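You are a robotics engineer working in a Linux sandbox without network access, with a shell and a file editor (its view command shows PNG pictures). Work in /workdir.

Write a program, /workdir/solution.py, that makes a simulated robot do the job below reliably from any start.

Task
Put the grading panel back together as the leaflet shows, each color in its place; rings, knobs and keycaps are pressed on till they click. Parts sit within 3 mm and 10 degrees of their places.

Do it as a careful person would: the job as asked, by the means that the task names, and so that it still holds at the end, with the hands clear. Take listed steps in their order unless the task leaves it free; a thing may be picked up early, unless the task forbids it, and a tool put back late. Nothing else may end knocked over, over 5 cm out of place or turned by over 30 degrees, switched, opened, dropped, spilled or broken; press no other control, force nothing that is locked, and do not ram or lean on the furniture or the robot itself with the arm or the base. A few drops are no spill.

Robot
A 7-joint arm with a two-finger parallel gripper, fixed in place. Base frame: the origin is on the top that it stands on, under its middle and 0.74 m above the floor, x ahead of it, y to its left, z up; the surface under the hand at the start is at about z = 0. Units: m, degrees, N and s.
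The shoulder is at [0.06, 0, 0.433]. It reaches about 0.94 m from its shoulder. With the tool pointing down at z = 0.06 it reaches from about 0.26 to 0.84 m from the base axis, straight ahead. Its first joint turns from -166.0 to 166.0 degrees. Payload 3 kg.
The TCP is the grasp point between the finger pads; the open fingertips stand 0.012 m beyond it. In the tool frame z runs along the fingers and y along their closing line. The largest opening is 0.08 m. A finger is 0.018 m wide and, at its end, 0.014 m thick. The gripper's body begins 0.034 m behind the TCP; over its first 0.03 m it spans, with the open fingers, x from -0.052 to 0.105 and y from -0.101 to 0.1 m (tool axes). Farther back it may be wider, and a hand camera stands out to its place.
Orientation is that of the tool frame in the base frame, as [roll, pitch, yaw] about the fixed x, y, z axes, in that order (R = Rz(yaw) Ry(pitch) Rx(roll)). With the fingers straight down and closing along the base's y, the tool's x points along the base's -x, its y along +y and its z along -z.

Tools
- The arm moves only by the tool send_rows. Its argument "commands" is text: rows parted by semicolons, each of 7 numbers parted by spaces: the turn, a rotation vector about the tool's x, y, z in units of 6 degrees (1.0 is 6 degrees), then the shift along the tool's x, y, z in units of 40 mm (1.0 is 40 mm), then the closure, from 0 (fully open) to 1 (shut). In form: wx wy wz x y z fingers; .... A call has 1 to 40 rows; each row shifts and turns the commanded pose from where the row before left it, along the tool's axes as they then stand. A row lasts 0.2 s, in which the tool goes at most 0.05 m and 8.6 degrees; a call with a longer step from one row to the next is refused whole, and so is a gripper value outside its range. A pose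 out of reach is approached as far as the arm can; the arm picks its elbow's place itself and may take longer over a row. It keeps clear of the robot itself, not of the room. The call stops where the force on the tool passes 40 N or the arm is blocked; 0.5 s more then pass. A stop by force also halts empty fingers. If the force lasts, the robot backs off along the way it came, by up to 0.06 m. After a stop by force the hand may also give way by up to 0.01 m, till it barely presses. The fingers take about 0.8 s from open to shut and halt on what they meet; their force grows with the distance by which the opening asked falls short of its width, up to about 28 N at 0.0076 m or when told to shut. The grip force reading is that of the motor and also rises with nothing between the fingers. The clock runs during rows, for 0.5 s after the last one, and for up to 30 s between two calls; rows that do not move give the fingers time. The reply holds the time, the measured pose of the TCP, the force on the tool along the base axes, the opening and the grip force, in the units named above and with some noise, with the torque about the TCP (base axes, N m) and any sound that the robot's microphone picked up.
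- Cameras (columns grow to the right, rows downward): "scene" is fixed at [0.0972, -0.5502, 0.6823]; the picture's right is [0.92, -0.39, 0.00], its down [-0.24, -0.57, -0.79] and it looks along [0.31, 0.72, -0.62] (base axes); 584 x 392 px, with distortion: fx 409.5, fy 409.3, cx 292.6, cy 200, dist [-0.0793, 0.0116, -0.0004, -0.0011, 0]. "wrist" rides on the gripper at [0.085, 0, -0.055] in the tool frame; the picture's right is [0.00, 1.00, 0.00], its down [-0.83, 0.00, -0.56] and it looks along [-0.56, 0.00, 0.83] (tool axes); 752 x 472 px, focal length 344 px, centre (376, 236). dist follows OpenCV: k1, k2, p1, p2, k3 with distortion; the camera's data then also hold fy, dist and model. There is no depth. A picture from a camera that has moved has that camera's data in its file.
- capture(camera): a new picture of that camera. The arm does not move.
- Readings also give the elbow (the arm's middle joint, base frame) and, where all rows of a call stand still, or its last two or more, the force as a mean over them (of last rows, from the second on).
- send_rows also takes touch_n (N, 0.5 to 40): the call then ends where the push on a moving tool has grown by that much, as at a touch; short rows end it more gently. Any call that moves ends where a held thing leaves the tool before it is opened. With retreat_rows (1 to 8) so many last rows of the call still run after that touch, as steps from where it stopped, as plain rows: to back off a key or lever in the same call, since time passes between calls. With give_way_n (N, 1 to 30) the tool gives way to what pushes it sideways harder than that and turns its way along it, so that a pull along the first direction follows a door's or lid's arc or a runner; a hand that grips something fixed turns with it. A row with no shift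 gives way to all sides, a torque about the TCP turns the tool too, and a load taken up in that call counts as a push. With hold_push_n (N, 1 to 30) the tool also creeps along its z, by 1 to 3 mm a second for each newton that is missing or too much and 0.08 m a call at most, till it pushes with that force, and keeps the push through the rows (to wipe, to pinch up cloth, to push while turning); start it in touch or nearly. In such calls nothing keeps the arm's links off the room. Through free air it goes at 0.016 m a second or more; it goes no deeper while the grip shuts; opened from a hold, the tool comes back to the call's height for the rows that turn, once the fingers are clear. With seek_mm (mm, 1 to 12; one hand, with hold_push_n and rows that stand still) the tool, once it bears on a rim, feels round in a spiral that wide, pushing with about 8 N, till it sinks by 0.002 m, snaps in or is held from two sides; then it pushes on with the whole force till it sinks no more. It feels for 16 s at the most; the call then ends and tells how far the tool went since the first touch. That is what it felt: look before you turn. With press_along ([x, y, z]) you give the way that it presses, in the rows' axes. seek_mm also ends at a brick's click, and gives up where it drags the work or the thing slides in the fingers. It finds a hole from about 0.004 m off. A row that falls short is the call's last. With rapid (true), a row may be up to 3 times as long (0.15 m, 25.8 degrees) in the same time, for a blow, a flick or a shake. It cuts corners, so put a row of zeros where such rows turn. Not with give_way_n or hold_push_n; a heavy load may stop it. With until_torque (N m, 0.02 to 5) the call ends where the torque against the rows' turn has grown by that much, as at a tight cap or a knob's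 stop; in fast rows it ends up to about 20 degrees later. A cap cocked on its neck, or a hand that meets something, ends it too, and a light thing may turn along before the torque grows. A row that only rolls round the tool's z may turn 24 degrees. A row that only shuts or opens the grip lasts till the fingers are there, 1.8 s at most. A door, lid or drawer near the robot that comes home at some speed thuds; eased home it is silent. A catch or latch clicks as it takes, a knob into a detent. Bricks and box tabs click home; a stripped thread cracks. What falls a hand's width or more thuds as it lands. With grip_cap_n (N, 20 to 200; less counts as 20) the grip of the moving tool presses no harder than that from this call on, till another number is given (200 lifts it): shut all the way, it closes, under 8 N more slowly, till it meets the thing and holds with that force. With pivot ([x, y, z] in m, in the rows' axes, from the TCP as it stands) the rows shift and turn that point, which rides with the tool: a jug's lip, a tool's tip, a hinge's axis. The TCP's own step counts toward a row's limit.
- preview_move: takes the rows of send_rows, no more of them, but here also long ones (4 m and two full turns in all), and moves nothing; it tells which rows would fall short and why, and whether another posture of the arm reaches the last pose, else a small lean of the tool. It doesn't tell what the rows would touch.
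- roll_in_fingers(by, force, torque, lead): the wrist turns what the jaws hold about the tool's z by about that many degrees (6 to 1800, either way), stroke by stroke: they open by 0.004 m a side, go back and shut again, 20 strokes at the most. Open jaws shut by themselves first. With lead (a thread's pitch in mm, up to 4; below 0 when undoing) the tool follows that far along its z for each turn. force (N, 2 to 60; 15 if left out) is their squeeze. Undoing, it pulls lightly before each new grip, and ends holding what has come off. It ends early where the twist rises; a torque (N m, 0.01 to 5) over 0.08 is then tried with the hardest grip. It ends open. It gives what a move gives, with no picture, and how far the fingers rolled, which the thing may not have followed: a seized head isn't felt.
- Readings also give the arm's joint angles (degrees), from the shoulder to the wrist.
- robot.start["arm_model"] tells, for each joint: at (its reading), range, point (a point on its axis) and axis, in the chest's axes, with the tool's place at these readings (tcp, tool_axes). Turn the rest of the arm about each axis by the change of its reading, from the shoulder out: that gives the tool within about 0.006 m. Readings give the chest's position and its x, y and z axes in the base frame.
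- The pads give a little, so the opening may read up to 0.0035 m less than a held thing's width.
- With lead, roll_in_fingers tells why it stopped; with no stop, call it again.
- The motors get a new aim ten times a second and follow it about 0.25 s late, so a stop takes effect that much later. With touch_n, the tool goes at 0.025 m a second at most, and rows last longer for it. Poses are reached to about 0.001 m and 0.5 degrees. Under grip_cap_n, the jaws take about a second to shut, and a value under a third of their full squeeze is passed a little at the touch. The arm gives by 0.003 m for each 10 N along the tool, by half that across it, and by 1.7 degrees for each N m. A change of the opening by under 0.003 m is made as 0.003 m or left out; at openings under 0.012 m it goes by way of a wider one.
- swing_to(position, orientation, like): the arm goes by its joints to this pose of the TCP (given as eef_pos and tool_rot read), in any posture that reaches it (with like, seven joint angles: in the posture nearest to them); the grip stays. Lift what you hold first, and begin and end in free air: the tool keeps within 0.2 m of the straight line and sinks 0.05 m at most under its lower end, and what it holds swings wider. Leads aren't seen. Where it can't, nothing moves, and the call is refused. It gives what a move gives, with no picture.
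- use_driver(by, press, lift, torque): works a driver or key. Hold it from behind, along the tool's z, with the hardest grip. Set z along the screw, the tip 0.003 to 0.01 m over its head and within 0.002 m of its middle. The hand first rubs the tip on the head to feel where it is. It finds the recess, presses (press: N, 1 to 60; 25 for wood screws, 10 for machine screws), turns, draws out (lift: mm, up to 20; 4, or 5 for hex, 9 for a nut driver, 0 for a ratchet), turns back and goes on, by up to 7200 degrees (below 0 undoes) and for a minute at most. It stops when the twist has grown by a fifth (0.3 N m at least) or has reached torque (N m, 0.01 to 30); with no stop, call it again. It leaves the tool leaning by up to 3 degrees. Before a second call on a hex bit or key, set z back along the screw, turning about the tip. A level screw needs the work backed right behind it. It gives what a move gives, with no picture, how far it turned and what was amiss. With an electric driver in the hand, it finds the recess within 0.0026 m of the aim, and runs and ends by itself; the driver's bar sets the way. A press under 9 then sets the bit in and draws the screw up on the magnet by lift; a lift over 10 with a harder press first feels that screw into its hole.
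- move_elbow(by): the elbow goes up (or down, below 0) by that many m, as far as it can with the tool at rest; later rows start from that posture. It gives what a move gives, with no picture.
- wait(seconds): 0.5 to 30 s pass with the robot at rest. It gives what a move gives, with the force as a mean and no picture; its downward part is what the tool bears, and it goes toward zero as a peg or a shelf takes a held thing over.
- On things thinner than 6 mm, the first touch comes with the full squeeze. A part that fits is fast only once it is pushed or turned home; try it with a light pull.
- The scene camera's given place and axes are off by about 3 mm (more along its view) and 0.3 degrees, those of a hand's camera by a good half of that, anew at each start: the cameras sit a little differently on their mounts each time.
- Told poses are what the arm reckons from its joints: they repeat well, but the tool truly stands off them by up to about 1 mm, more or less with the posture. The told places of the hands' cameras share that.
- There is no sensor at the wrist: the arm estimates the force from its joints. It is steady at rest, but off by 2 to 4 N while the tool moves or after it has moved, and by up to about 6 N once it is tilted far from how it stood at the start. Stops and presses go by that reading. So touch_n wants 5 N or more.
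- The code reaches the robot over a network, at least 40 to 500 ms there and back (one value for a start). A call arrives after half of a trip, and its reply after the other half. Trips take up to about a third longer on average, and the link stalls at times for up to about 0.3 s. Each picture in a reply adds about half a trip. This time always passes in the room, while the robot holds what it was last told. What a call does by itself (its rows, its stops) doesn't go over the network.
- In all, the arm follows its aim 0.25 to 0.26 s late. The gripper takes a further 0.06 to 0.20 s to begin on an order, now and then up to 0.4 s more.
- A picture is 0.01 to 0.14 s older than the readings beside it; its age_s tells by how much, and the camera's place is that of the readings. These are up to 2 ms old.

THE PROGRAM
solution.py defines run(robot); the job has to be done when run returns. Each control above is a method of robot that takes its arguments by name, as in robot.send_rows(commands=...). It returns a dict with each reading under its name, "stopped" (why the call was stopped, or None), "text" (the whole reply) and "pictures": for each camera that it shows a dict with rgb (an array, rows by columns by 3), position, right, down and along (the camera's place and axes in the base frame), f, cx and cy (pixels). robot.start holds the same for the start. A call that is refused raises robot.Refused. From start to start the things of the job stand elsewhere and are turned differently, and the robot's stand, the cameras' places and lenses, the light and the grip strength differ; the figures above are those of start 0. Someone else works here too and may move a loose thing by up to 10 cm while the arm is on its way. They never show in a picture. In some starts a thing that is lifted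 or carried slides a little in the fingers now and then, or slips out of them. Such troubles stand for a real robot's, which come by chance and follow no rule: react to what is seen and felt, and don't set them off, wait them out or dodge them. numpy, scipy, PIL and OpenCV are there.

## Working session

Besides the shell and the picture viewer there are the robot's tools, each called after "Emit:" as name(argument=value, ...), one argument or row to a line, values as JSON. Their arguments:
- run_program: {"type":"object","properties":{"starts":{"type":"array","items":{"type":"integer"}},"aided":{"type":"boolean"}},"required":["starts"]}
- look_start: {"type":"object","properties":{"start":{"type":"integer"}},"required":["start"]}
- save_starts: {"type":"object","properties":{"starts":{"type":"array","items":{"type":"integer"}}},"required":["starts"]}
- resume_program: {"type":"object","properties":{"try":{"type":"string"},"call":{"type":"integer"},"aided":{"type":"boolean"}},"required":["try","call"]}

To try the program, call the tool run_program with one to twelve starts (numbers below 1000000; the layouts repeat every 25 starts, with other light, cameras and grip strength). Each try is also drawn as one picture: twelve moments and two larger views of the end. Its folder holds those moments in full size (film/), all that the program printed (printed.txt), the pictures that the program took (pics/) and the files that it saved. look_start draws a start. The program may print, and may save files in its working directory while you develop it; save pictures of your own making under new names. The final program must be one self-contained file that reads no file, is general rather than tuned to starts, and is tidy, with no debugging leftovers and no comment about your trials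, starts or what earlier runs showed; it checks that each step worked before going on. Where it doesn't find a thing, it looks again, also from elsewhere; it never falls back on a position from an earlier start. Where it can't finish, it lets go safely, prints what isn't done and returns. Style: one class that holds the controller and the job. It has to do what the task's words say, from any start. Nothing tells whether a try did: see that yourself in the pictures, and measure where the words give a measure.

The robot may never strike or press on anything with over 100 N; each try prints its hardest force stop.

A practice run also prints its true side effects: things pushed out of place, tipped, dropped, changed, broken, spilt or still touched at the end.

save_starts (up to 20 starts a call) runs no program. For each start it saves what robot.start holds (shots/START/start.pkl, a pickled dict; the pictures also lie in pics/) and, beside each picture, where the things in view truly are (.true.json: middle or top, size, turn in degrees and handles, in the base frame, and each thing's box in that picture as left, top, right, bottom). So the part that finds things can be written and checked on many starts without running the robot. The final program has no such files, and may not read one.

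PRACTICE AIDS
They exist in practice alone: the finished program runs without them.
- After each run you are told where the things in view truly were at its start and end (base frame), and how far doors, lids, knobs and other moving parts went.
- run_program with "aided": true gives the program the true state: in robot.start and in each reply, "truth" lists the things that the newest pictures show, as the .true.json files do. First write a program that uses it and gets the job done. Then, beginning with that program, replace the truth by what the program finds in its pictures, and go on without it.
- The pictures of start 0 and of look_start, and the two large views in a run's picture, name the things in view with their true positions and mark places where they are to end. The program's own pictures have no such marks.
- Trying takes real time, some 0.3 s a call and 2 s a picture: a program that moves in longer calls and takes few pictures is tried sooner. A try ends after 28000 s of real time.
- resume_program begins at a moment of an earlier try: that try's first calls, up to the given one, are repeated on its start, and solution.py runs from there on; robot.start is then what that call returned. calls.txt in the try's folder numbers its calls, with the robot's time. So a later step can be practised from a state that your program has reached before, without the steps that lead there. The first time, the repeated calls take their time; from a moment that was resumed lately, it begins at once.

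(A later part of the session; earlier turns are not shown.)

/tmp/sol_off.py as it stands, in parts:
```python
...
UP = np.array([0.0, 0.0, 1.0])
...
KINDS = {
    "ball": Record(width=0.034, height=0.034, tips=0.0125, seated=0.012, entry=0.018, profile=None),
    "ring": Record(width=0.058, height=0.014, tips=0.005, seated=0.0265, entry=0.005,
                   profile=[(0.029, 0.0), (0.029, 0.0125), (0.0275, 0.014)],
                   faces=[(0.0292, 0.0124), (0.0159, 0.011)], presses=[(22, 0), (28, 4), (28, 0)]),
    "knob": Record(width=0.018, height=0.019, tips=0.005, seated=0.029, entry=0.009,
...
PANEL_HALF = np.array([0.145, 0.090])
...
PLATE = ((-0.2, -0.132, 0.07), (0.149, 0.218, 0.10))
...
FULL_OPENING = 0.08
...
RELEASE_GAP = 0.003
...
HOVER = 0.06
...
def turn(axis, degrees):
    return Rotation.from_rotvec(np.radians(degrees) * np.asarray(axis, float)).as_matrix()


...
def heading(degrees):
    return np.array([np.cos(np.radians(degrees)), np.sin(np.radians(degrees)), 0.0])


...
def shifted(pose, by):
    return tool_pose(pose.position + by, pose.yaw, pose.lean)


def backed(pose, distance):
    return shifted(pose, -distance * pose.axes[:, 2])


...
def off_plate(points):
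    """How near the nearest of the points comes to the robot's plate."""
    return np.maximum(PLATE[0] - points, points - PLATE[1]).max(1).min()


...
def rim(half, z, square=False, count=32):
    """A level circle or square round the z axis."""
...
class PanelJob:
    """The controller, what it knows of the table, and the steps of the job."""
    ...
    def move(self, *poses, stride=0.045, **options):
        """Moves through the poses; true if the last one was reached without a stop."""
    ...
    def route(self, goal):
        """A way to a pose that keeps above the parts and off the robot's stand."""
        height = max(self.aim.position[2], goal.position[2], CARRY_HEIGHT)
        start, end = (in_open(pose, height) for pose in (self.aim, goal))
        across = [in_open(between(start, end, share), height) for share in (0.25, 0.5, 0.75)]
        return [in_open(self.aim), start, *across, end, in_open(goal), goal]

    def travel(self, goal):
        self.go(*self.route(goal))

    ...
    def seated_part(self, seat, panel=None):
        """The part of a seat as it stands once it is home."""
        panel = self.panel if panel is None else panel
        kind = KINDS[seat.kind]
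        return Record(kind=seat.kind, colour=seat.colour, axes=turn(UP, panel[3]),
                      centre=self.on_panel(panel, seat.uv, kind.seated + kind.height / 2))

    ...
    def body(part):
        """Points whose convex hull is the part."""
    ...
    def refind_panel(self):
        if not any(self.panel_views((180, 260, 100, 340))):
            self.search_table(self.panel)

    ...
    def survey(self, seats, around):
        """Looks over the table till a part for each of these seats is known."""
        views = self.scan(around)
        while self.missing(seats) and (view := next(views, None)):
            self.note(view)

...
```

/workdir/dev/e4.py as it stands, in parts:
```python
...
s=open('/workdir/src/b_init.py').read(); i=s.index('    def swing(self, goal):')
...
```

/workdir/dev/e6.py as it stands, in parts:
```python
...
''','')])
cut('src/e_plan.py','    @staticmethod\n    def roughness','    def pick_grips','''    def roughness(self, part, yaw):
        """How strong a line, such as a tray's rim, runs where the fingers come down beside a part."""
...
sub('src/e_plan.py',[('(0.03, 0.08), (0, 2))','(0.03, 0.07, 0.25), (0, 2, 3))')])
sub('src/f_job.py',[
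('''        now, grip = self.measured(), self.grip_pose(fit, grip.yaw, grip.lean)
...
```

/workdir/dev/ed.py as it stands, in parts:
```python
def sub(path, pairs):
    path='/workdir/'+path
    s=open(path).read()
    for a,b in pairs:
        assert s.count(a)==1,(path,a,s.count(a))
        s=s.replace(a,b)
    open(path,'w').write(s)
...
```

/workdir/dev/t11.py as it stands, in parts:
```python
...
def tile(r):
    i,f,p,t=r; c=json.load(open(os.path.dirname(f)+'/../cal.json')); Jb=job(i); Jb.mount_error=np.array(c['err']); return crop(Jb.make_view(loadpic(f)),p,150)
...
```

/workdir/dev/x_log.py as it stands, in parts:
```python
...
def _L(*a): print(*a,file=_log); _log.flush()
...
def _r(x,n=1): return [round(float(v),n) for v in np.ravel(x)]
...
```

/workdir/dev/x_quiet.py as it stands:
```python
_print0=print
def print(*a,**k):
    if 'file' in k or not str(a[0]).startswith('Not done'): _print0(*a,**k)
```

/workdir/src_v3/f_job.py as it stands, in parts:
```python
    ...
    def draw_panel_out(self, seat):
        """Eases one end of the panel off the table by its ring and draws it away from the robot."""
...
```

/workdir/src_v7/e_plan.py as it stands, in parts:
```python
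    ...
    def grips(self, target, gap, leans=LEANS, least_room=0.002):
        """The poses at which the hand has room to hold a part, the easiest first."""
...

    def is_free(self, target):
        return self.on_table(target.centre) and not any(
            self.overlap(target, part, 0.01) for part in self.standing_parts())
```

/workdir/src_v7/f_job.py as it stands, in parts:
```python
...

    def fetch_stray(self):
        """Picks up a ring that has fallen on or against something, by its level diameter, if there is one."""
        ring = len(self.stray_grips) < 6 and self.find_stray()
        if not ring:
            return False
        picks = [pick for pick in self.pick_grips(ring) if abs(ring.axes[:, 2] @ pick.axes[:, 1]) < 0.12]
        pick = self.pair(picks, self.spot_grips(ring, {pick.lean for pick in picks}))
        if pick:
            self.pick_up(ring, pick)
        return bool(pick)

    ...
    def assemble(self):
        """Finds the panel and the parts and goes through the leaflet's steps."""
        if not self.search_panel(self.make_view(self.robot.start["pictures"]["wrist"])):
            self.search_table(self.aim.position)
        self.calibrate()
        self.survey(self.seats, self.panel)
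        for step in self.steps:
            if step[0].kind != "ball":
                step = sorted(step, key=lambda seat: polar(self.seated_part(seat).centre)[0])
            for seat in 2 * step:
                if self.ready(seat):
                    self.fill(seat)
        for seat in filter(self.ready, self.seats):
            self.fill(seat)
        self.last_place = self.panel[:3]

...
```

View /workdir/dev/a.jpg

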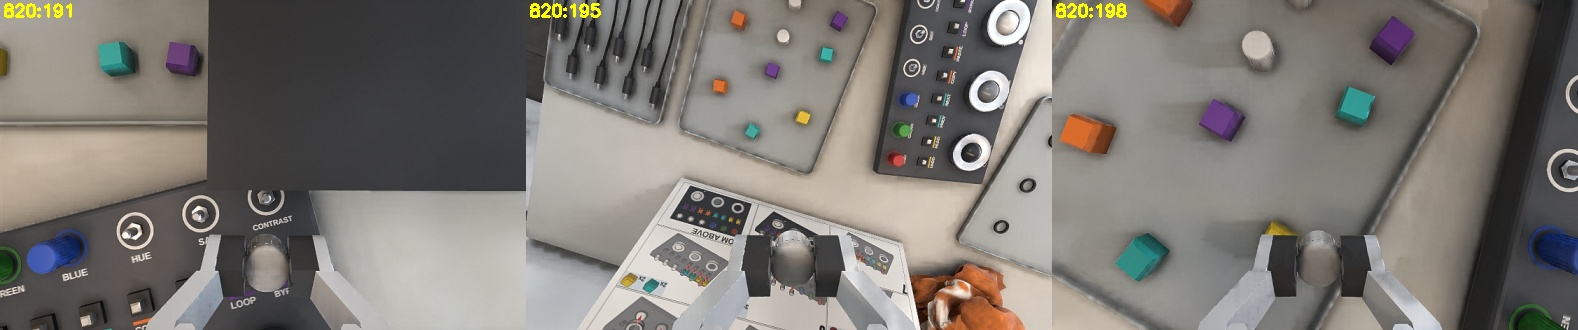

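```bash
cd /workdir/dev && python3 - <<'EOF'
from ed import *
sub('src/e_plan.py',[('''    def is_free(self, target):''','''    def plate_room(self, panel):
        """How far, seen from above, the parts will stay off the robot's plate once they are seated."""
        points = np.vstack([self.body(self.seated_part(seat, panel)) for seat in self.seats])[:, :2]
        return np.maximum(PLATE[0][:2] - points, points - PLATE[1][:2]).max(1).min()

    def push_poses(self):
        """The poses beside the panel from which both fingers push it away from the plate, the best first.

        They are found as grips on a keycap that floats beside the edge, higher than a tray's rim.
        """
        poses = []
        for side, half in zip(self.panel[3] + np.arange(0, 360, 90), np.tile(PANEL_HALF, 2)):
            way = heading(side)
            gain = (self.plate_room(self.panel + np.r_[0.01 * way, 0]) - self.plate_room(self.panel)) / 0.01
            for along in (0.0, -0.03, 0.03, -0.06, 0.06) if gain > 0.4 else ():
                centre = self.panel[:3] - (half + 0.018) * way + along * heading(side + 90) + 0.0185 * UP
                target = Record(kind="keycap", centre=centre, axes=turn(UP, side))
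                for pose in self.grips(target, RELEASE_GAP) if self.is_free(target) else ():
                    pose.way, pose.cost = way, pose.cost + abs(along) / 0.03 - 5 * gain
                    if abs(pose.axes[:, 1] @ way) < 0.5:
                        poses.append(pose)
        return sorted(poses, key=lambda pose: pose.cost)

    def is_free(self, target):''')])
sub('src/f_job.py',[('''    def fetch_stray(self):''','''    def draw_panel_out(self):
        """Slides the panel by its edge, a little at a time, while a seat lies under or beside the robot's plate."""
        start = self.panel
        for _ in range(3):
            wanted = self.plate_room(self.panel) < 0.007 and np.linalg.norm((self.panel - start)[:2]) < 0.028
            push = wanted and next(filter(self.reachable, self.push_poses()), None)
            if not push:
                return
            self.closure = 1 - (KINDS["keycap"].width + 2 * RELEASE_GAP) / FULL_OPENING
            if self.move(*self.route(backed(push, HOVER))) and self.move(push, touch_n=10):
                self.move(shifted(push, 0.021 * push.way), stride=0.002, touch_n=30)
                self.move(push)
            self.move(backed(push, HOVER))
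            self.refind_panel()

    def fetch_stray(self):'''),
('''        self.survey(self.seats, self.panel)
''','''        self.survey(self.seats, self.panel)
        self.draw_panel_out()
''')])
EOF
cd .. && cat > dev/x_push.py <<'EOF'
# practice only: first pushes the panel toward the robot's plate till a seat is under it
_draw=PanelJob.draw_panel_out
def _d(J):
    rng=np.random.default_rng(int(J.robot.start['pictures']['wrist']['rgb'][::7,::7].sum()))
    goal=rng.uniform(*UNDER); real=PanelJob.plate_room
    for k in range(4):
        room=real(J,J.panel); _L('!! ROOM %.1f goal %.1f'%(room*1e3,goal*1e3))
        if room<goal+.003: break
        J.plate_room=lambda p:-real(J,p)
        push=next(filter(J.reachable,J.push_poses()),None); del J.plate_room
        if not push: break
        J.closure=1-.025/.08; J.travel(backed(push,HOVER)); J.move(push,touch_n=10)
        J.move(shifted(push,(.009+min(room-goal,.03))*push.way),stride=.002,touch_n=30); J.move(push); J.move(backed(push,HOVER)); J.refind_panel()
    p0=J.panel; _L('!! BEFORE room %.1f'%(real(J,J.panel)*1e3),_r(J.panel*[1e3,1e3,1e3,1]))
    _draw(J)
    _L('!! AFTER room %.1f'%(real(J,J.panel)*1e3),_r((J.panel-p0)*[1e3,1e3,1e3,1]))
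    J.only=sorted([s for s in J.seats if s.kind!='ring'],key=lambda s:off_plate(np.array([[*J.seated_part(s).centre[:2],.085]])))[:1]
PanelJob.draw_panel_out=_d
_ready=PanelJob.ready
PanelJob.ready=lambda J,seat: any(seat is s for s in J.only) and _ready(J,seat)
UNDER=(-.022,-.005)
EOF
python3 dev/build.py dev/x_log.py dev/x_quiet.py dev/x_push.py
```

```text
1539 lines
```

Emit:
run_program(
  starts=[570,595,577],
  aided=true,
)

```text
start 570: the program ran to its end; ended at 156 s after 96 calls; force stops 0; side effects: none; picture: runs/037_start570/film.png
truly, at the start (base frame, m): grading panel middle [0.218, 0.321, 0.019], turned -165.0 degrees; black trackball middle [0.308, 0.536, 0.022], turned 90.0 degrees; grey trackball middle [0.393, 0.535, 0.022], turned 90.0 degrees; white trackball middle [0.223, 0.536, 0.022], turned 90.0 degrees; trackball ring middle [0.019, 0.614, 0.007], turned -51.0 degrees; trackball ring middle [0.309, 0.636, 0.011], turned 90.0 degrees; trackball ring middle [0.394, 0.635, 0.011], turned 90.0 degrees; red knob middle [0.288, 0.123, 0.014], turned 90.0 degrees; green knob middle [0.289, -0.017, 0.014], turned 90.0 degrees; blue knob middle [0.338, 0.054, 0.014], turned 90.0 degrees; white knob middle [0.188, 0.053, 0.014], turned 90.0 degrees; white knob middle [0.238, 0.053, 0.014], turned 90.0 degrees; white knob middle [0.388, 0.124, 0.014], turned 90.0 degrees; yellow keycap middle [0.338, 0.124, 0.012], turned -90.0 degrees; teal keycap middle [0.238, 0.123, 0.012], turned -81.0 degrees; teal keycap middle [0.388, 0.054, 0.012], turned -99.0 degrees
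truly, at the end (base frame, m): grading panel middle [0.214, 0.333, 0.019], turned -164.0 degrees; black trackball middle [0.308, 0.536, 0.022], turned 90.0 degrees; grey trackball middle [0.393, 0.535, 0.022], turned 90.0 degrees; white trackball middle [0.223, 0.536, 0.022], turned 90.0 degrees; trackball ring middle [0.019, 0.614, 0.007], turned -51.0 degrees; trackball ring middle [0.309, 0.636, 0.011], turned 90.0 degrees; trackball ring middle [0.394, 0.635, 0.011], turned 90.0 degrees; red knob middle [0.288, 0.123, 0.014], turned 90.0 degrees; green knob middle [0.289, -0.017, 0.014], turned 90.0 degrees; blue knob middle [0.338, 0.054, 0.014], turned 90.0 degrees; white knob middle [0.188, 0.053, 0.014], turned 90.0 degrees; white knob middle [0.238, 0.053, 0.014], turned 90.0 degrees; white knob middle [0.122, 0.236, 0.038], turned 165.0 degrees; yellow keycap middle [0.189, -0.017, 0.012], turned -99.0 degrees; yellow keycap middle [0.338, 0.124, 0.012], turned -90.0 degrees; teal keycap middle [0.238, 0.123, 0.012], turned -81.0 degrees
calls 96 pics 19 real 119 s

start 595: the program ran to its end; ended at 222 s after 129 calls; force stops 1, the hardest at 40 N; side effects: none; picture: runs/037_start595/film.png
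truly, at the start (base frame, m): grading panel middle [0.218, 0.321, 0.019], turned -165.0 degrees; black trackball middle [0.308, 0.536, 0.022], turned 90.0 degrees; grey trackball middle [0.393, 0.535, 0.022], turned 90.0 degrees; white trackball middle [0.223, 0.536, 0.022], turned 90.0 degrees; trackball ring middle [0.019, 0.614, 0.007], turned -51.0 degrees; trackball ring middle [0.309, 0.636, 0.011], turned 90.0 degrees; trackball ring middle [0.394, 0.635, 0.011], turned 90.0 degrees; red knob middle [0.288, 0.123, 0.014], turned 90.0 degrees; green knob middle [0.289, -0.017, 0.014], turned 90.0 degrees; blue knob middle [0.338, 0.054, 0.014], turned 90.0 degrees; white knob middle [0.238, 0.053, 0.014], turned 90.0 degrees; white knob middle [0.388, 0.124, 0.014], turned 90.0 degrees; yellow keycap middle [0.338, 0.124, 0.012], turned -90.0 degrees; teal keycap middle [0.238, 0.123, 0.012], turned -81.0 degrees; teal keycap middle [0.388, 0.054, 0.012], turned -99.0 degrees; orange keycap middle [0.239, -0.017, 0.012], turned -90.0 degrees
truly, at the end (base frame, m): grading panel middle [0.216, 0.323, 0.019], turned -163.0 degrees; black trackball middle [0.308, 0.536, 0.022], turned 90.0 degrees; grey trackball middle [0.393, 0.535, 0.022], turned 90.0 degrees; white trackball middle [0.223, 0.536, 0.022], turned 90.0 degrees; trackball ring middle [0.019, 0.614, 0.007], turned -51.0 degrees; trackball ring middle [0.309, 0.636, 0.011], turned 90.0 degrees; trackball ring middle [0.394, 0.635, 0.011], turned 90.0 degrees; red knob middle [0.288, 0.123, 0.014], turned 90.0 degrees; green knob middle [0.289, -0.017, 0.014], turned 90.0 degrees; blue knob middle [0.338, 0.054, 0.014], turned 90.0 degrees; white knob middle [0.238, 0.053, 0.014], turned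 90.0 degrees; white knob middle [0.126, 0.225, 0.038], turned 45.0 degrees; yellow keycap middle [0.338, 0.124, 0.012], turned -90.0 degrees; teal keycap middle [0.238, 0.123, 0.012], turned -81.0 degrees; teal keycap middle [0.388, 0.054, 0.012], turned -99.0 degrees; orange keycap middle [0.239, -0.017, 0.012], turned -90.0 degrees
calls 129 pics 22 real 163 s

start 577: the program ran to its end; ended at 182 s after 115 calls; force stops 1, the hardest at 40 N; side effects: none; picture: runs/037_start577/film.png
truly, at the start (base frame, m): grading panel middle [0.227, 0.36, 0.019], turned -160.0 degrees; black trackball middle [0.307, 0.576, 0.022], turned 91.0 degrees; grey trackball middle [0.392, 0.577, 0.022], turned 91.0 degrees; white trackball middle [0.222, 0.574, 0.022], turned 91.0 degrees; trackball ring middle [0.081, 0.599, 0.007], turned -3.0 degrees; trackball ring middle [0.305, 0.676, 0.011], turned 91.0 degrees; trackball ring middle [0.39, 0.677, 0.011], turned 91.0 degrees; red knob middle [0.283, 0.123, 0.014], turned 91.0 degrees; green knob middle [0.286, -0.017, 0.014], turned 91.0 degrees; blue knob middle [0.335, 0.053, 0.014], turned 91.0 degrees; white knob middle [0.235, 0.052, 0.014], turned 91.0 degrees; white knob middle [0.383, 0.124, 0.014], turned 91.0 degrees; yellow keycap middle [0.333, 0.123, 0.012], turned -89.0 degrees; teal keycap middle [0.233, 0.122, 0.012], turned -80.0 degrees; teal keycap middle [0.385, 0.054, 0.012], turned -98.0 degrees; orange keycap middle [0.236, -0.018, 0.012], turned -89.0 degrees
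truly, at the end (base frame, m): grading panel middle [0.167, 0.329, 0.019], turned -159.0 degrees; black trackball middle [0.307, 0.576, 0.022], turned 91.0 degrees; grey trackball middle [0.392, 0.577, 0.022], turned 91.0 degrees; white trackball middle [0.222, 0.574, 0.022], turned 91.0 degrees; trackball ring middle [0.081, 0.599, 0.007], turned -3.0 degrees; trackball ring middle [0.305, 0.676, 0.011], turned 91.0 degrees; trackball ring middle [0.39, 0.677, 0.011], turned 91.0 degrees; red knob middle [0.283, 0.123, 0.014], turned 91.0 degrees; green knob middle [0.286, -0.017, 0.014], turned 91.0 degrees; blue knob middle [0.335, 0.053, 0.014], turned 91.0 degrees; white knob middle [0.235, 0.052, 0.014], turned 91.0 degrees; white knob middle [0.383, 0.124, 0.014], turned 91.0 degrees; yellow keycap middle [0.333, 0.123, 0.012], turned -89.0 degrees; teal keycap middle [0.233, 0.122, 0.012], turned -80.0 degrees; teal keycap middle [0.385, 0.054, 0.012], turned -98.0 degrees; orange keycap middle [0.236, -0.018, 0.012], turned -89.0 degrees
calls 115 pics 34 real 157 s
```

```bash
cd /workdir && for d in runs/037_*; do echo $d; grep -E "!! (ROOM|BEFORE|AFTER)|PRINT|'touch_n': 30|-- put|   done|Error" $d/log.txt | sed -E "s/ J \[[^]]*\]//; s/send_rows [0-9]+ \{[^}]*\} t [0-9.]+//; s/ op .*(stopped in row [0-9]+).*/ \1/" | cut -c1-130; done
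```

```text
runs/037_start570
!! ROOM -0.1 goal -7.0
34  [191.1, 413.9, 27.5] [-179.9, 0.4, -74.7] F [-3.9, 11.2, 0.4] op 0.0252 0.5  
!! ROOM -4.1 goal -7.0
!! BEFORE room -4.1 [217.5, 317.7, 0.9, 195.2]
45  [270.3, 235.8, 27.4] [179.6, -0.6, -74.6] F [5.0, -15.7, 6.6] op 0.0248 0.1  
56  [269.9, 239.2, 27.6] [-179.9, -0.4, -74.4] F [2.3, -1.0, 0.3] stopped in row 12
67  [269.1, 247.0, 26.6] [179.6, 0.0, -74.1] F [6.5, -14.3, 2.8] op 0.0248 0.1  
!! AFTER room 9.5 [-4.4, 15.0, -0.1, 0.9]
-- put pose [121.5, 237.1, 48.5] yaw 270 twist 192 lean 12
   done True
PRINT calls 96 pics 19 real 119 s
runs/037_start577
!! ROOM 29.2 goal -13.4
35  [201.4, 428.9, 28.7] [180.0, 0.6, -70.7] F [-2.8, 15.5, 3.4] op 0.0248 0.0  
!! ROOM -12.7 goal -13.4
!! BEFORE room -12.7 [171.1, 313.7, 0.3, 198.1]
46  [257.9, 243.7, 27.2] [180.0, -0.4, -71.6] F [-0.2, -0.6, -0.4] stopped in row 12
57  [257.0, 249.5, 27.7] [179.8, -0.5, -71.0] F [7.2, -12.5, 3.0] op 0.0248 0.0  
68  [257.5, 255.0, 26.6] [-180.0, -0.2, -70.0] F [0.4, 1.6, 0.3] stopped in row 12
!! AFTER room -3.4 [-5.2, 13.3, -0.1, 2.7]
PRINT white knob: the seat is out of reach
!! recover RuntimeError: the seat is out of reach
PRINT white knob: the seat is out of reach
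!! recover RuntimeError: the seat is out of reach
PRINT white knob: the seat is out of reach
!! recover RuntimeError: the seat is out of reach
PRINT white knob: the seat is out of reach
!! recover RuntimeError: the seat is out of reach
PRINT white knob: the seat is out of reach
!! recover RuntimeError: the seat is out of reach
PRINT white knob: the seat is out of reach
!! recover RuntimeError: the seat is out of reach
PRINT white knob: the seat is out of reach
!! recover RuntimeError: the seat is out of reach
PRINT white knob: the seat is out of reach
!! recover RuntimeError: the seat is out of reach
PRINT white knob: the seat is out of reach
!! recover RuntimeError: the seat is out of reach
PRINT white knob: the seat is out of reach
!! recover RuntimeError: the seat is out of reach
PRINT white knob: the seat is out of reach
!! recover RuntimeError: the seat is out of reach
PRINT white knob: the seat is out of reach
!! recover RuntimeError: the seat is out of reach
PRINT white knob: the seat is out of reach
!! recover RuntimeError: the seat is out of reach
PRINT white knob: the seat is out of reach
!! recover RuntimeError: the seat is out of reach
PRINT white knob: the seat is out of reach
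!! recover RuntimeError: the seat is out of reach
PRINT white knob: the seat is out of reach
!! recover RuntimeError: the seat is out of reach
PRINT white knob: the seat is out of reach
!! recover RuntimeError: the seat is out of reach
PRINT white knob: the seat is out of reach
!! recover RuntimeError: the seat is out of reach
PRINT calls 115 pics 34 real 157 s
runs/037_start595
!! ROOM -1.1 goal -19.0
35  [193.6, 405.8, 29.8] [-179.9, 0.6, -74.7] F [-4.5, 14.4, 1.3] op 0.0252 0.1  
!! ROOM -12.3 goal -19.0
46  [193.7, 402.9, 28.5] [-179.8, 0.4, -74.4] F [-3.1, 12.5, -0.9] op 0.025 0.3  
!! ROOM -15.5 goal -19.0
57  [194.4, 403.4, 28.3] [-179.7, 0.1, -74.4] F [-3.2, 11.8, -0.5] op 0.0252 0.2  
!! ROOM -15.8 goal -19.0
68  [194.7, 403.4, 26.8] [-179.6, 0.4, -74.3] F [-2.9, 12.5, -4.4] op 0.025 0.1  
!! BEFORE room -15.6 [221.4, 307.1, 0.9, 195.8]
79  [275.2, 225.9, 27.2] [-180.0, -0.2, -74.1] F [0.7, -1.6, 0.1] stopped in row 13
90  [272.8, 231.5, 27.2] [179.4, -0.3, -73.7] F [5.0, -15.5, 2.8] op 0.0252 0.1  
101  [272.9, 237.8, 27.2] [179.8, -0.2, -73.4] F [4.5, -16.2, 2.9] op 0.025 0.2  
!! AFTER room -1.5 [-5.3, 15.9, -0.0, 1.2]
-- put pose [125.8, 227.2, 49.8] yaw 270 twist 191 lean 36
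   done True
PRINT calls 129 pics 22 real 163 s
```

```bash
cd /workdir; ls; wc -l src/*; cat src/f_job.py
```

```text
dev
pics
runs
shots
solution.py
src
src_v1
src_v2
src_v3
src_v4
src_v5
src_v6
src_v7
start0
  257 src/a_head.py
  126 src/b_init.py
  486 src/c_see.py
  134 src/d_search.py
  144 src/e_plan.py
  288 src/f_job.py
 1435 total
    # ---------------------------------------------------------------- handling a part

    def carried(self, view):
        """The held part as it should stand in a picture."""
        return Record(kind=self.held.kind, colour=self.held.colour, axes=view.tool_axes @ self.held.axes,
                      centre=view.tool + view.tool_axes @ self.held.centre)

    def holding_pose(self, target, yaw):
        """The pose at which the held part stands where the target does."""
        pose = self.grip_pose(target, yaw, self.held.grip.lean)
        return tool_pose(target.centre - pose.axes @ self.held.centre, pose.yaw, pose.lean)

    def forget(self, part):
        self.parts = [other for other in self.parts if other is not part]

    def reach_for(self, part, grip):
        """Looks at a part from just above and brings the open fingers round it; returns its fit."""
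        gap = grip.gap
        self.closure = 1 - (KINDS[part.kind].width + 2 * gap) / FULL_OPENING
        self.travel(backed(grip, HOVER))
        above = self.look()
        if part.stray:
            vars(part).update(vars(self.fit_part([above], part, [(0.001 * axis, NONE, 1) for axis in np.eye(3)])))
            present = part.quality > 0.45
        else:
            self.note(above)
            present = any(other is part for other in self.parts)
        if not present:
            raise RuntimeError("the part is no longer where it was seen")
        grip = self.grip_pose(part, grip.yaw, grip.lean)
        if self.clearance(part, grip, gap) < 0:
            raise RuntimeError("something stands in the hand's way")
        self.move(*(backed(grip, mm / 1000) for mm in (35, 8, 6, 4, 2, 0)), touch_n=10)
        if np.linalg.norm(self.aim.position - grip.position) > 0.008:
            raise RuntimeError("the hand met something on its way to the part")
        if self.hidden(part, grip):
            return part
        freedoms = [(0.001 * unit(part.centre - above.origin), NONE, 4),
                    ((0.001, 0, 0), NONE, 0.3), ((0, 0.001, 0), NONE, 0.3)]
        fit = self.fit_part([self.look()], part, freedoms, (8, 5, 3, 2, 2))
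        if fit.quality < 0.35:
            self.forget(part)
            raise RuntimeError("the part is not between the fingers")
        return fit

    def close_on(self, part, grip):
        """Shuts the fingers on a part; false if one stood on a tray's rim, so that they took it higher up."""
        if np.linalg.norm(self.measured().position - grip.position) > 0.0015:
            self.move(grip, touch_n=10)
        rise = self.measured().position[2] - grip.position[2]
        if rise > GRIP_SLACK:
            if rise > 0.007 or not self.spot_grips(part, [grip.lean]):
                raise RuntimeError("a finger stands on something beside the part")
            self.move(shifted(grip, (rise + 0.001) * UP), touch_n=10)
        self.set_opening(0.0)
        if not 0 < KINDS[part.kind].width - self.state["opening"] < 0.0035:
            raise RuntimeError("the fingers did not close on the part as they should")
        return rise <= GRIP_SLACK

    def pick_up(self, part, grip):
        """Takes a loose part and lifts it; one that lay tipped or was caught high has to be gripped anew."""
        self.last_place = part.centre
        part.failed_grips.append(grip)
        fit = self.reach_for(part, grip)
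        grip = self.grip_pose(fit, grip.yaw, grip.lean)
        grip.target = fit
        regrip = not self.close_on(fit, grip) or part.stray
        now = self.measured()
        self.held = Record(kind=part.kind, colour=part.colour, grip=grip, sightings=part.sightings, regrip=regrip,
                           centre=now.axes.T @ (fit.centre - now.position) * (1, 0, 1),
                           axes=grip.axes.T @ turn(UP, grip.yaw))
        self.forget(part)
        if not regrip:
            fit.by_rim = max(self.roughness(part, yaw) for yaw in range(0, 180, 45)) > 0.06
            self.free_spots.append(fit)
        self.go(shifted(backed(grip, 0.006), 0.006 * UP), backed(grip, HOVER))

    def let_go(self):
        """Opens the fingers and backs the hand away."""
        width = KINDS[self.held.kind].width if self.held else self.state["opening"]
        self.held = None
        self.set_opening(width + 2 * RELEASE_GAP)
        self.move(backed(self.aim, HOVER))

    def set_down(self):
        """Stands the held part on a free spot, or else where it came from, to be taken anew."""
        held = self.held
        part = Record(kind=held.kind, colour=held.colour, centre=self.aim.position)
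        place = next(filter(self.reachable, self.spot_grips(part, [held.grip.lean])), held.grip)
        self.travel(backed(place, HOVER))
        self.note(self.look())
        if not self.is_free(place.target):
            raise RuntimeError("the spot for the part is taken")
        pose = self.holding_pose(place.target, place.yaw)
        self.go(shifted(pose, 0.015 * UP))
        self.lower(shifted(pose, -0.006 * UP))
        self.let_go()
        self.last_place = place.target.centre
        self.parts.append(self.new_part(kind=held.kind, colour=held.colour, centre=place.target.centre,
                                        axes=place.target.axes, sure=True, sightings=held.sightings))

    def lower(self, pose):
        """Goes slowly down toward a pose till the held part bears on something."""
        self.move(pose, stride=0.0015, touch_n=6)

    def press(self, force, seek):
        """Pushes straight down with a force, first feeling round for the post if seek is given."""
        options = {"seek_mm": seek} if seek else {}
        self.send(self.still(5 if seek else 10), hold_push_n=force,
                  press_along=(self.aim.axes.T @ -UP).tolist(), **options)
        self.aim = self.measured()

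    def holds_fast(self):
        """Tries the held part with a light pull; a loose one comes up off its seat."""
        self.send(self.still(3))
        self.move(shifted(self.aim, 0.012 * UP), stride=0.001, touch_n=7)
        return bool(self.state["stopped"]) and self.state["wrist_force"][2] < -6

    def ball_in_well(self, seat):
        """Whether a picture shows a ball in a well; an empty one is darker than even the black ball."""
        view = self.look()
        ball = self.fit_part([view], self.seated_part(seat), [(0.001 * axis, NONE, 0.7) for axis in np.eye(3)])
        face, ground = self.shade(view, ball)
        return ball.quality > 0.7 or face.mean() > 0.35 * ground.mean()

    def hover_at(self, seat):
        """Brings the held part over its seat and returns the grip to put it on with, if there is one."""
        places = [place for place in self.seat_grips(seat) if place.lean == self.held.grip.lean]
        place = next(filter(self.reachable, places), None)
        if place:
            self.travel(backed(shifted(place, 0.02 * UP), 0.035))
        return place

    def put_on(self, seat, place):
        """Sets the held part on its seat and presses it till it clicks."""
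        kind = KINDS[seat.kind]
        self.held.regrip = True
        home = self.holding_pose(self.seated_part(seat), place.yaw)
        above = shifted(home, (kind.entry + 0.008) * UP)
        self.go(above)
        self.settle(above)
        if seat.kind == "ball":
            self.lower(shifted(home, 0.009 * UP))
            self.let_go()
            seat.done = self.ball_in_well(seat)
            return
        self.clicked = False
        self.lower(shifted(home, -0.003 * UP))
        for force, seek in kind.presses:
            if not self.clicked:
                self.press(force, seek)
        if not (self.clicked or self.holds_fast()):
            raise RuntimeError("the part did not click")
        seat.done = True
        self.let_go()

    # ---------------------------------------------------------------- the job

    def draw_panel_out(self):
        """Slides the panel by its edge, a little at a time, while a seat lies under or beside the robot's plate."""
        start = self.panel
        for _ in range(3):
            wanted = self.plate_room(self.panel) < 0.007 and np.linalg.norm((self.panel - start)[:2]) < 0.028
            push = wanted and next(filter(self.reachable, self.push_poses()), None)
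            if not push:
                return
            self.closure = 1 - (KINDS["keycap"].width + 2 * RELEASE_GAP) / FULL_OPENING
            if self.move(*self.route(backed(push, HOVER))) and self.move(push, touch_n=10):
                self.move(shifted(push, 0.021 * push.way), stride=0.002, touch_n=30)
                self.move(push)
            self.move(backed(push, HOVER))
            self.refind_panel()

    def fetch_stray(self):
        """Picks up a ring that has fallen on or against something, by its level diameter, if there is one."""
        ring = len(self.stray_grips) < 6 and self.find_stray()
        if not ring:
            return False
        picks = [pick for pick in self.pick_grips(ring) if abs(ring.axes[:, 2] @ pick.axes[:, 1]) < 0.12]
        pick = self.pair(picks, self.spot_grips(ring, {pick.lean for pick in picks}))
        if pick:
            self.pick_up(ring, pick)
        return bool(pick)

    def fetch(self, seat):
        """Picks up a part for a seat, if it can with a lean of the hand that suits the seat."""
        alike = [other for other in self.steps[0] if not other.done] if seat.kind == "ball" else [seat]
        self.survey(alike, self.last_place)
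        parts = sorted(self.sure_parts(seat), key=lambda part: (len(part.failed_grips) // 2,
                                                                abs(polar(part.centre)[0] - 0.45)))
        if not parts:
            raise RuntimeError("the part was not found")
        places = self.seat_grips(seat)
        if not any(map(self.reachable, places)):
            raise RuntimeError("the seat is out of reach")
        for part in parts:
            picks = self.pick_grips(part)
            pick = self.pair(picks, places) or self.pair(picks, self.spot_grips(part, {pick.lean for pick in picks}))
            if pick:
                self.pick_up(part, pick)
                return
        self.last_place = parts[0].centre
        raise RuntimeError("no grip on the part is in reach")

    def deliver(self, seat):
        """Puts the held part on its seat, or sets it down if it has to be gripped anew."""
        place = self.belongs(self.held, seat) and not self.held.regrip and self.hover_at(seat)
        if place and not self.track_panel(self.look(), 2):
            self.refind_panel()
            place = self.hover_at(seat)
        if place:
            self.put_on(seat, place)
        else:
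            self.set_down()

    def get_clear(self):
        """Takes the hand up from whatever it is at."""
        if self.aim.position[2] < 0.07:
            if self.held:
                self.move(shifted(self.aim, 0.015 * UP), backed(shifted(self.aim, 0.02 * UP), 0.035))
            else:
                self.let_go()
        self.swing(lookout(self.last_place))

    def fill(self, seat):
        """Brings a part to a seat, starting over where something goes amiss."""
        for _ in range(6):
            if seat.done or self.state["t"] > PATIENCE:
                return
            try:
                if not self.held and not (seat.kind == "ring" and self.fetch_stray()):
                    self.fetch(seat)
                self.deliver(seat)
            except (RuntimeError, self.robot.Refused) as trouble:
                print(f"{seat.colour} {seat.kind}: {trouble}")
                self.recover()

    def recover(self):
        with suppress(RuntimeError, self.robot.Refused):
            self.get_clear()
            self.note(self.look())

    def ready(self, seat):
        """Whether a seat is still bare and, if it is a ring's, its ball is in."""
        return not seat.done and not (seat.kind == "ring" and any(
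            ball.uv == seat.uv and not ball.done for ball in self.steps[0]))

    def assemble(self):
        """Finds the panel and the parts and goes through the leaflet's steps."""
        if not self.search_panel(self.make_view(self.robot.start["pictures"]["wrist"])):
            self.search_table(self.aim.position)
        self.calibrate()
        self.survey(self.seats, self.panel)
        self.draw_panel_out()
        for step in self.steps:
            if step[0].kind != "ball":
                step = sorted(step, key=lambda seat: polar(self.seated_part(seat).centre)[0])
            for seat in 2 * step:
                if self.ready(seat):
                    self.fill(seat)
        for seat in filter(self.ready, self.seats):
            self.fill(seat)
        self.last_place = self.panel[:3]

    def finish(self):
        """Sets down what is still held, takes the hand up and tells what is not done."""
        for _ in range(3):
            if self.held:
                with suppress(RuntimeError, self.robot.Refused):
                    self.get_clear()
                    self.set_down()
        with suppress(RuntimeError, self.robot.Refused):
            self.get_clear()
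        for seat in self.seats:
            if not seat.done:
                print(f"Not done: one {seat.colour} {seat.kind} is not on its seat.")

    def run(self):
        try:
            self.assemble()
        except (RuntimeError, self.robot.Refused) as trouble:
            print(f"Stopped: {trouble}")
        finally:
            self.finish()


def run(robot):
    PanelJob(robot).run()
```

```bash
cd /workdir; cat src/e_plan.py; cat dev/x_push.py
```

```text
    # ---------------------------------------------------------------- planning grips

    @staticmethod
    def grip_pose(part, yaw, lean):
        """The pose at which the pads lie on a part's axis, the fingertips just over its foot."""
        kind = KINDS[part.kind]
        if part.kind == "keycap":
            yaw += wrap(np.degrees(np.arctan2(part.axes[1, 0], part.axes[0, 0])) - yaw, 90)
        pad = 0.009 * (np.cos(np.radians(lean)) + abs(np.sin(np.radians(lean))))
        return backed(tool_pose(part.centre + (kind.tips + pad - kind.height / 2) * UP, yaw, lean), 0.003)

    def standing_parts(self):
        """The loose parts that the hand has to keep clear of."""
        return [part for part in self.parts if part.sure or part.trust > 0.6]

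    def obstacles(self, target):
        """Upright cylinders round what stands near a target, as rows of x, y, radius and top."""
        rows = [[*self.on_panel(self.panel, seat.uv)[:2], *POSTS[seat.kind]]
                for seat in self.seats if seat.kind in POSTS and not seat.done]
        for part in self.standing_parts() + [self.seated_part(seat) for seat in self.seats if seat.done]:
            kind = KINDS[part.kind]
            radius = kind.width * (0.62 if part.kind == "keycap" else 0.5)
            rows.append([*part.centre[:2], radius, part.centre[2] + kind.height / 2])
        rows = np.reshape(rows, (-1, 4))
        distance = np.linalg.norm(rows[:, :2] - target.centre[:2], axis=1)
        return rows[(distance > 0.008) & (distance < 0.2)]

    def clearance(self, target, pose, gap):
        """The least room round the hand, open for a part, on its way in to a pose."""
        opening = KINDS[target.kind].width + 2 * gap
        fingers = np.vstack([finger_points(opening, side, 0.006) for side in (-1, 1)])
        hand = np.vstack([box_points(box, 0.008) for box in HAND])
        points = np.vstack([fingers, hand]) @ pose.axes.T + pose.position
        way = np.vstack([points[::3] + step for step in (0.015 * UP, -0.03 * pose.axes[:, 2])] + [points])
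        rooms = [off_plate(way), np.hypot(*(way[way[:, 2] > PLATE[0][2]] - SHOULDER).T[:2]).min() - TRUNK]
        low = points[points[:, 2] < 0.065]
        for x, y, radius, top in self.obstacles(target):
            rooms.append(np.maximum(np.hypot(low[:, 0] - x, low[:, 1] - y) - radius, low[:, 2] - top).min())
        beside = (abs(self.panel_uv(points)) - PANEL_HALF).max(1)
        over_panel = np.maximum(beside, points[:, 2] - PANEL_TOP)
        rooms.append(over_panel.min() + 0.008 * (beside[0] < 0))
        rooms.append(min(over_panel[len(fingers):].min(), points[len(fingers):, 2].min() - TRAY_FLOOR))
        return min(rooms)

    def hidden(self, target, pose):
        """Whether the robot's plate would hide a target from the camera with the tool at a pose."""
        return off_plate(np.linspace(pose.position + pose.axes @ self.mount_place, target.centre, 30)) < 0.008

    def grips(self, target, gap, leans=LEANS, least_room=0.002):
        """The poses at which the hand has room to hold a part, the easiest first."""
        poses = []
        for lean in leans:
            for yaw in range(0, 360, 90 if target.kind == "keycap" else 15):
                pose = self.grip_pose(target, yaw, lean)
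                if 80 < pose.twist < 375 and wrist_line(pose)[0] < 0.708 and cramp(pose) < 4:
                    room = self.clearance(target, pose, gap)
                    pose.target, pose.gap = target, gap
                    pose.cost = (abs(lean) / 10 + 0.5 * (lean < 0) + abs(pose.twist - 180) / 180
                                 + max(0.0, 0.01 - room) / 0.004 + cramp(pose) + overhang(pose) / 0.015
                                 + self.hidden(target, pose) + 3 * self.hidden(target, backed(pose, HOVER)))
                    if room > least_room:
                        poses.append(pose)
        return sorted(poses, key=lambda pose: pose.cost)

    def reachable(self, pose):
        """Whether the arm gets to a grip by way of its hovering pose, with a little to spare."""
        if not hasattr(pose, "reachable"):
            pose.reachable = self.in_reach(self.route(backed(pose, HOVER)) + [
                shifted(pose, 0.015 * UP), pose, shifted(pose, -0.003 * UP)])
        return pose.reachable

    def pair(self, picks, places):
        """The easiest pick for which there is a place with the same lean."""
        pairs = [(pick, place) for pick in picks for place in places if pick.lean == place.lean]
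        for pick, place in sorted(pairs, key=lambda pair: pair[0].cost + pair[1].cost):
            if self.reachable(pick) and self.reachable(place):
                return pick
        return None

    def roughness(self, part, yaw):
        """How strong a line, such as a tray's rim, runs where the fingers come down beside a part."""
        kind = KINDS[part.kind]
        grounds = [sighting.ground for sighting in part.sightings if self.same(sighting, part)]
        if kind.tips > TRAY_RIM or not grounds:
            return 0.0
        along, out = np.meshgrid((-0.009, 0.0, 0.009), kind.width / 2 + np.arange(0.001, 0.022, 0.001))
        points = np.vstack([along[..., None] * heading(yaw) + out[..., None] * heading(yaw + side)
                            for side in (-90, 90)]) + np.r_[part.centre[:2], TRAY_RIM]
        return np.mean([sample(ground.lines, project(ground, points)).max() for ground in grounds])

    def pick_grips(self, part):
        """The poses for taking a loose part; those on rough ground or like one that has failed count as hard."""
        picks = (self.grips(part, PICK_GAP) or self.grips(part, RELEASE_GAP)
                 or self.grips(part, TIGHT_GAP, least_room=0.0))
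        for pick in picks:
            pick.cost += np.interp(self.roughness(part, pick.yaw), (0.03, 0.07, 0.25), (0, 2, 3))
            pick.cost += 2 * sum(np.cos(np.radians(pick.yaw - grip.yaw)) ** 2 for grip in part.failed_grips)
        return picks

    def seat_grips(self, seat):
        """The poses for holding a part on its seat; steep leans only if nothing else reaches it."""
        places = self.grips(self.seated_part(seat), RELEASE_GAP)
        gentle = [place for place in places if abs(place.lean) <= 28]
        return gentle if any(map(self.reachable, gentle)) else places

    def spot_grips(self, part, leans):
        """The poses for standing a part where an earlier one stood, best in easy reach and off the rims."""
        targets = [Record(kind=part.kind, colour=part.colour, axes=turn(UP, polar(spot.centre)[1]), by_rim=spot.by_rim,
                          centre=spot.centre + (KINDS[part.kind].height - KINDS[spot.kind].height) / 2 * UP)
                   for spot in self.free_spots if (spot.kind == "ball") == (part.kind == "ball")]
        targets = [target for target in targets if self.is_free(target)]
        easy = [target for target in targets if 0.25 < polar(target.centre)[0] < 0.72] or targets
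        plain = [target for target in easy if not target.by_rim] or easy
        nearest = sorted(plain, key=lambda target: np.linalg.norm(target.centre - part.centre))[:4]
        return sorted((pose for target in nearest for pose in self.grips(target, PICK_GAP, leans)),
                      key=lambda pose: pose.cost)

    def plate_room(self, panel):
        """How far, seen from above, the parts will stay off the robot's plate once they are seated."""
        points = np.vstack([self.body(self.seated_part(seat, panel)) for seat in self.seats])[:, :2]
        return np.maximum(PLATE[0][:2] - points, points - PLATE[1][:2]).max(1).min()

    def push_poses(self):
        """The poses beside the panel from which both fingers push it away from the plate, the best first.

        They are found as grips on a keycap that floats beside the edge, higher than a tray's rim.
        """
        poses = []
        for side, half in zip(self.panel[3] + np.arange(0, 360, 90), np.tile(PANEL_HALF, 2)):
            way = heading(side)
            gain = (self.plate_room(self.panel + np.r_[0.01 * way, 0]) - self.plate_room(self.panel)) / 0.01
            for along in (0.0, -0.03, 0.03, -0.06, 0.06) if gain > 0.4 else ():
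                centre = self.panel[:3] - (half + 0.018) * way + along * heading(side + 90) + 0.0185 * UP
                target = Record(kind="keycap", centre=centre, axes=turn(UP, side))
                for pose in self.grips(target, RELEASE_GAP) if self.is_free(target) else ():
                    pose.way, pose.cost = way, pose.cost + abs(along) / 0.03 - 5 * gain
                    if abs(pose.axes[:, 1] @ way) < 0.5:
                        poses.append(pose)
        return sorted(poses, key=lambda pose: pose.cost)

    def is_free(self, target):
        return self.on_table(target.centre) and not any(
            self.overlap(target, part, 0.01) for part in self.standing_parts())

# practice only: first pushes the panel toward the robot's plate till a seat is under it
_draw=PanelJob.draw_panel_out
def _d(J):
    rng=np.random.default_rng(int(J.robot.start['pictures']['wrist']['rgb'][::7,::7].sum()))
    goal=rng.uniform(*UNDER); real=PanelJob.plate_room
    for k in range(4):
        room=real(J,J.panel); _L('!! ROOM %.1f goal %.1f'%(room*1e3,goal*1e3))
        if room<goal+.003: break
        J.plate_room=lambda p:-real(J,p)
        push=next(filter(J.reachable,J.push_poses()),None); del J.plate_room
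        if not push: break
        J.closure=1-.025/.08; J.travel(backed(push,HOVER)); J.move(push,touch_n=10)
        J.move(shifted(push,(.009+min(room-goal,.03))*push.way),stride=.002,touch_n=30); J.move(push); J.move(backed(push,HOVER)); J.refind_panel()
    p0=J.panel; _L('!! BEFORE room %.1f'%(real(J,J.panel)*1e3),_r(J.panel*[1e3,1e3,1e3,1]))
    _draw(J)
    _L('!! AFTER room %.1f'%(real(J,J.panel)*1e3),_r((J.panel-p0)*[1e3,1e3,1e3,1]))
    J.only=sorted([s for s in J.seats if s.kind!='ring'],key=lambda s:off_plate(np.array([[*J.seated_part(s).centre[:2],.085]])))[:1]
PanelJob.draw_panel_out=_d
_ready=PanelJob.ready
PanelJob.ready=lambda J,seat: any(seat is s for s in J.only) and _ready(J,seat)
UNDER=(-.022,-.005)
```

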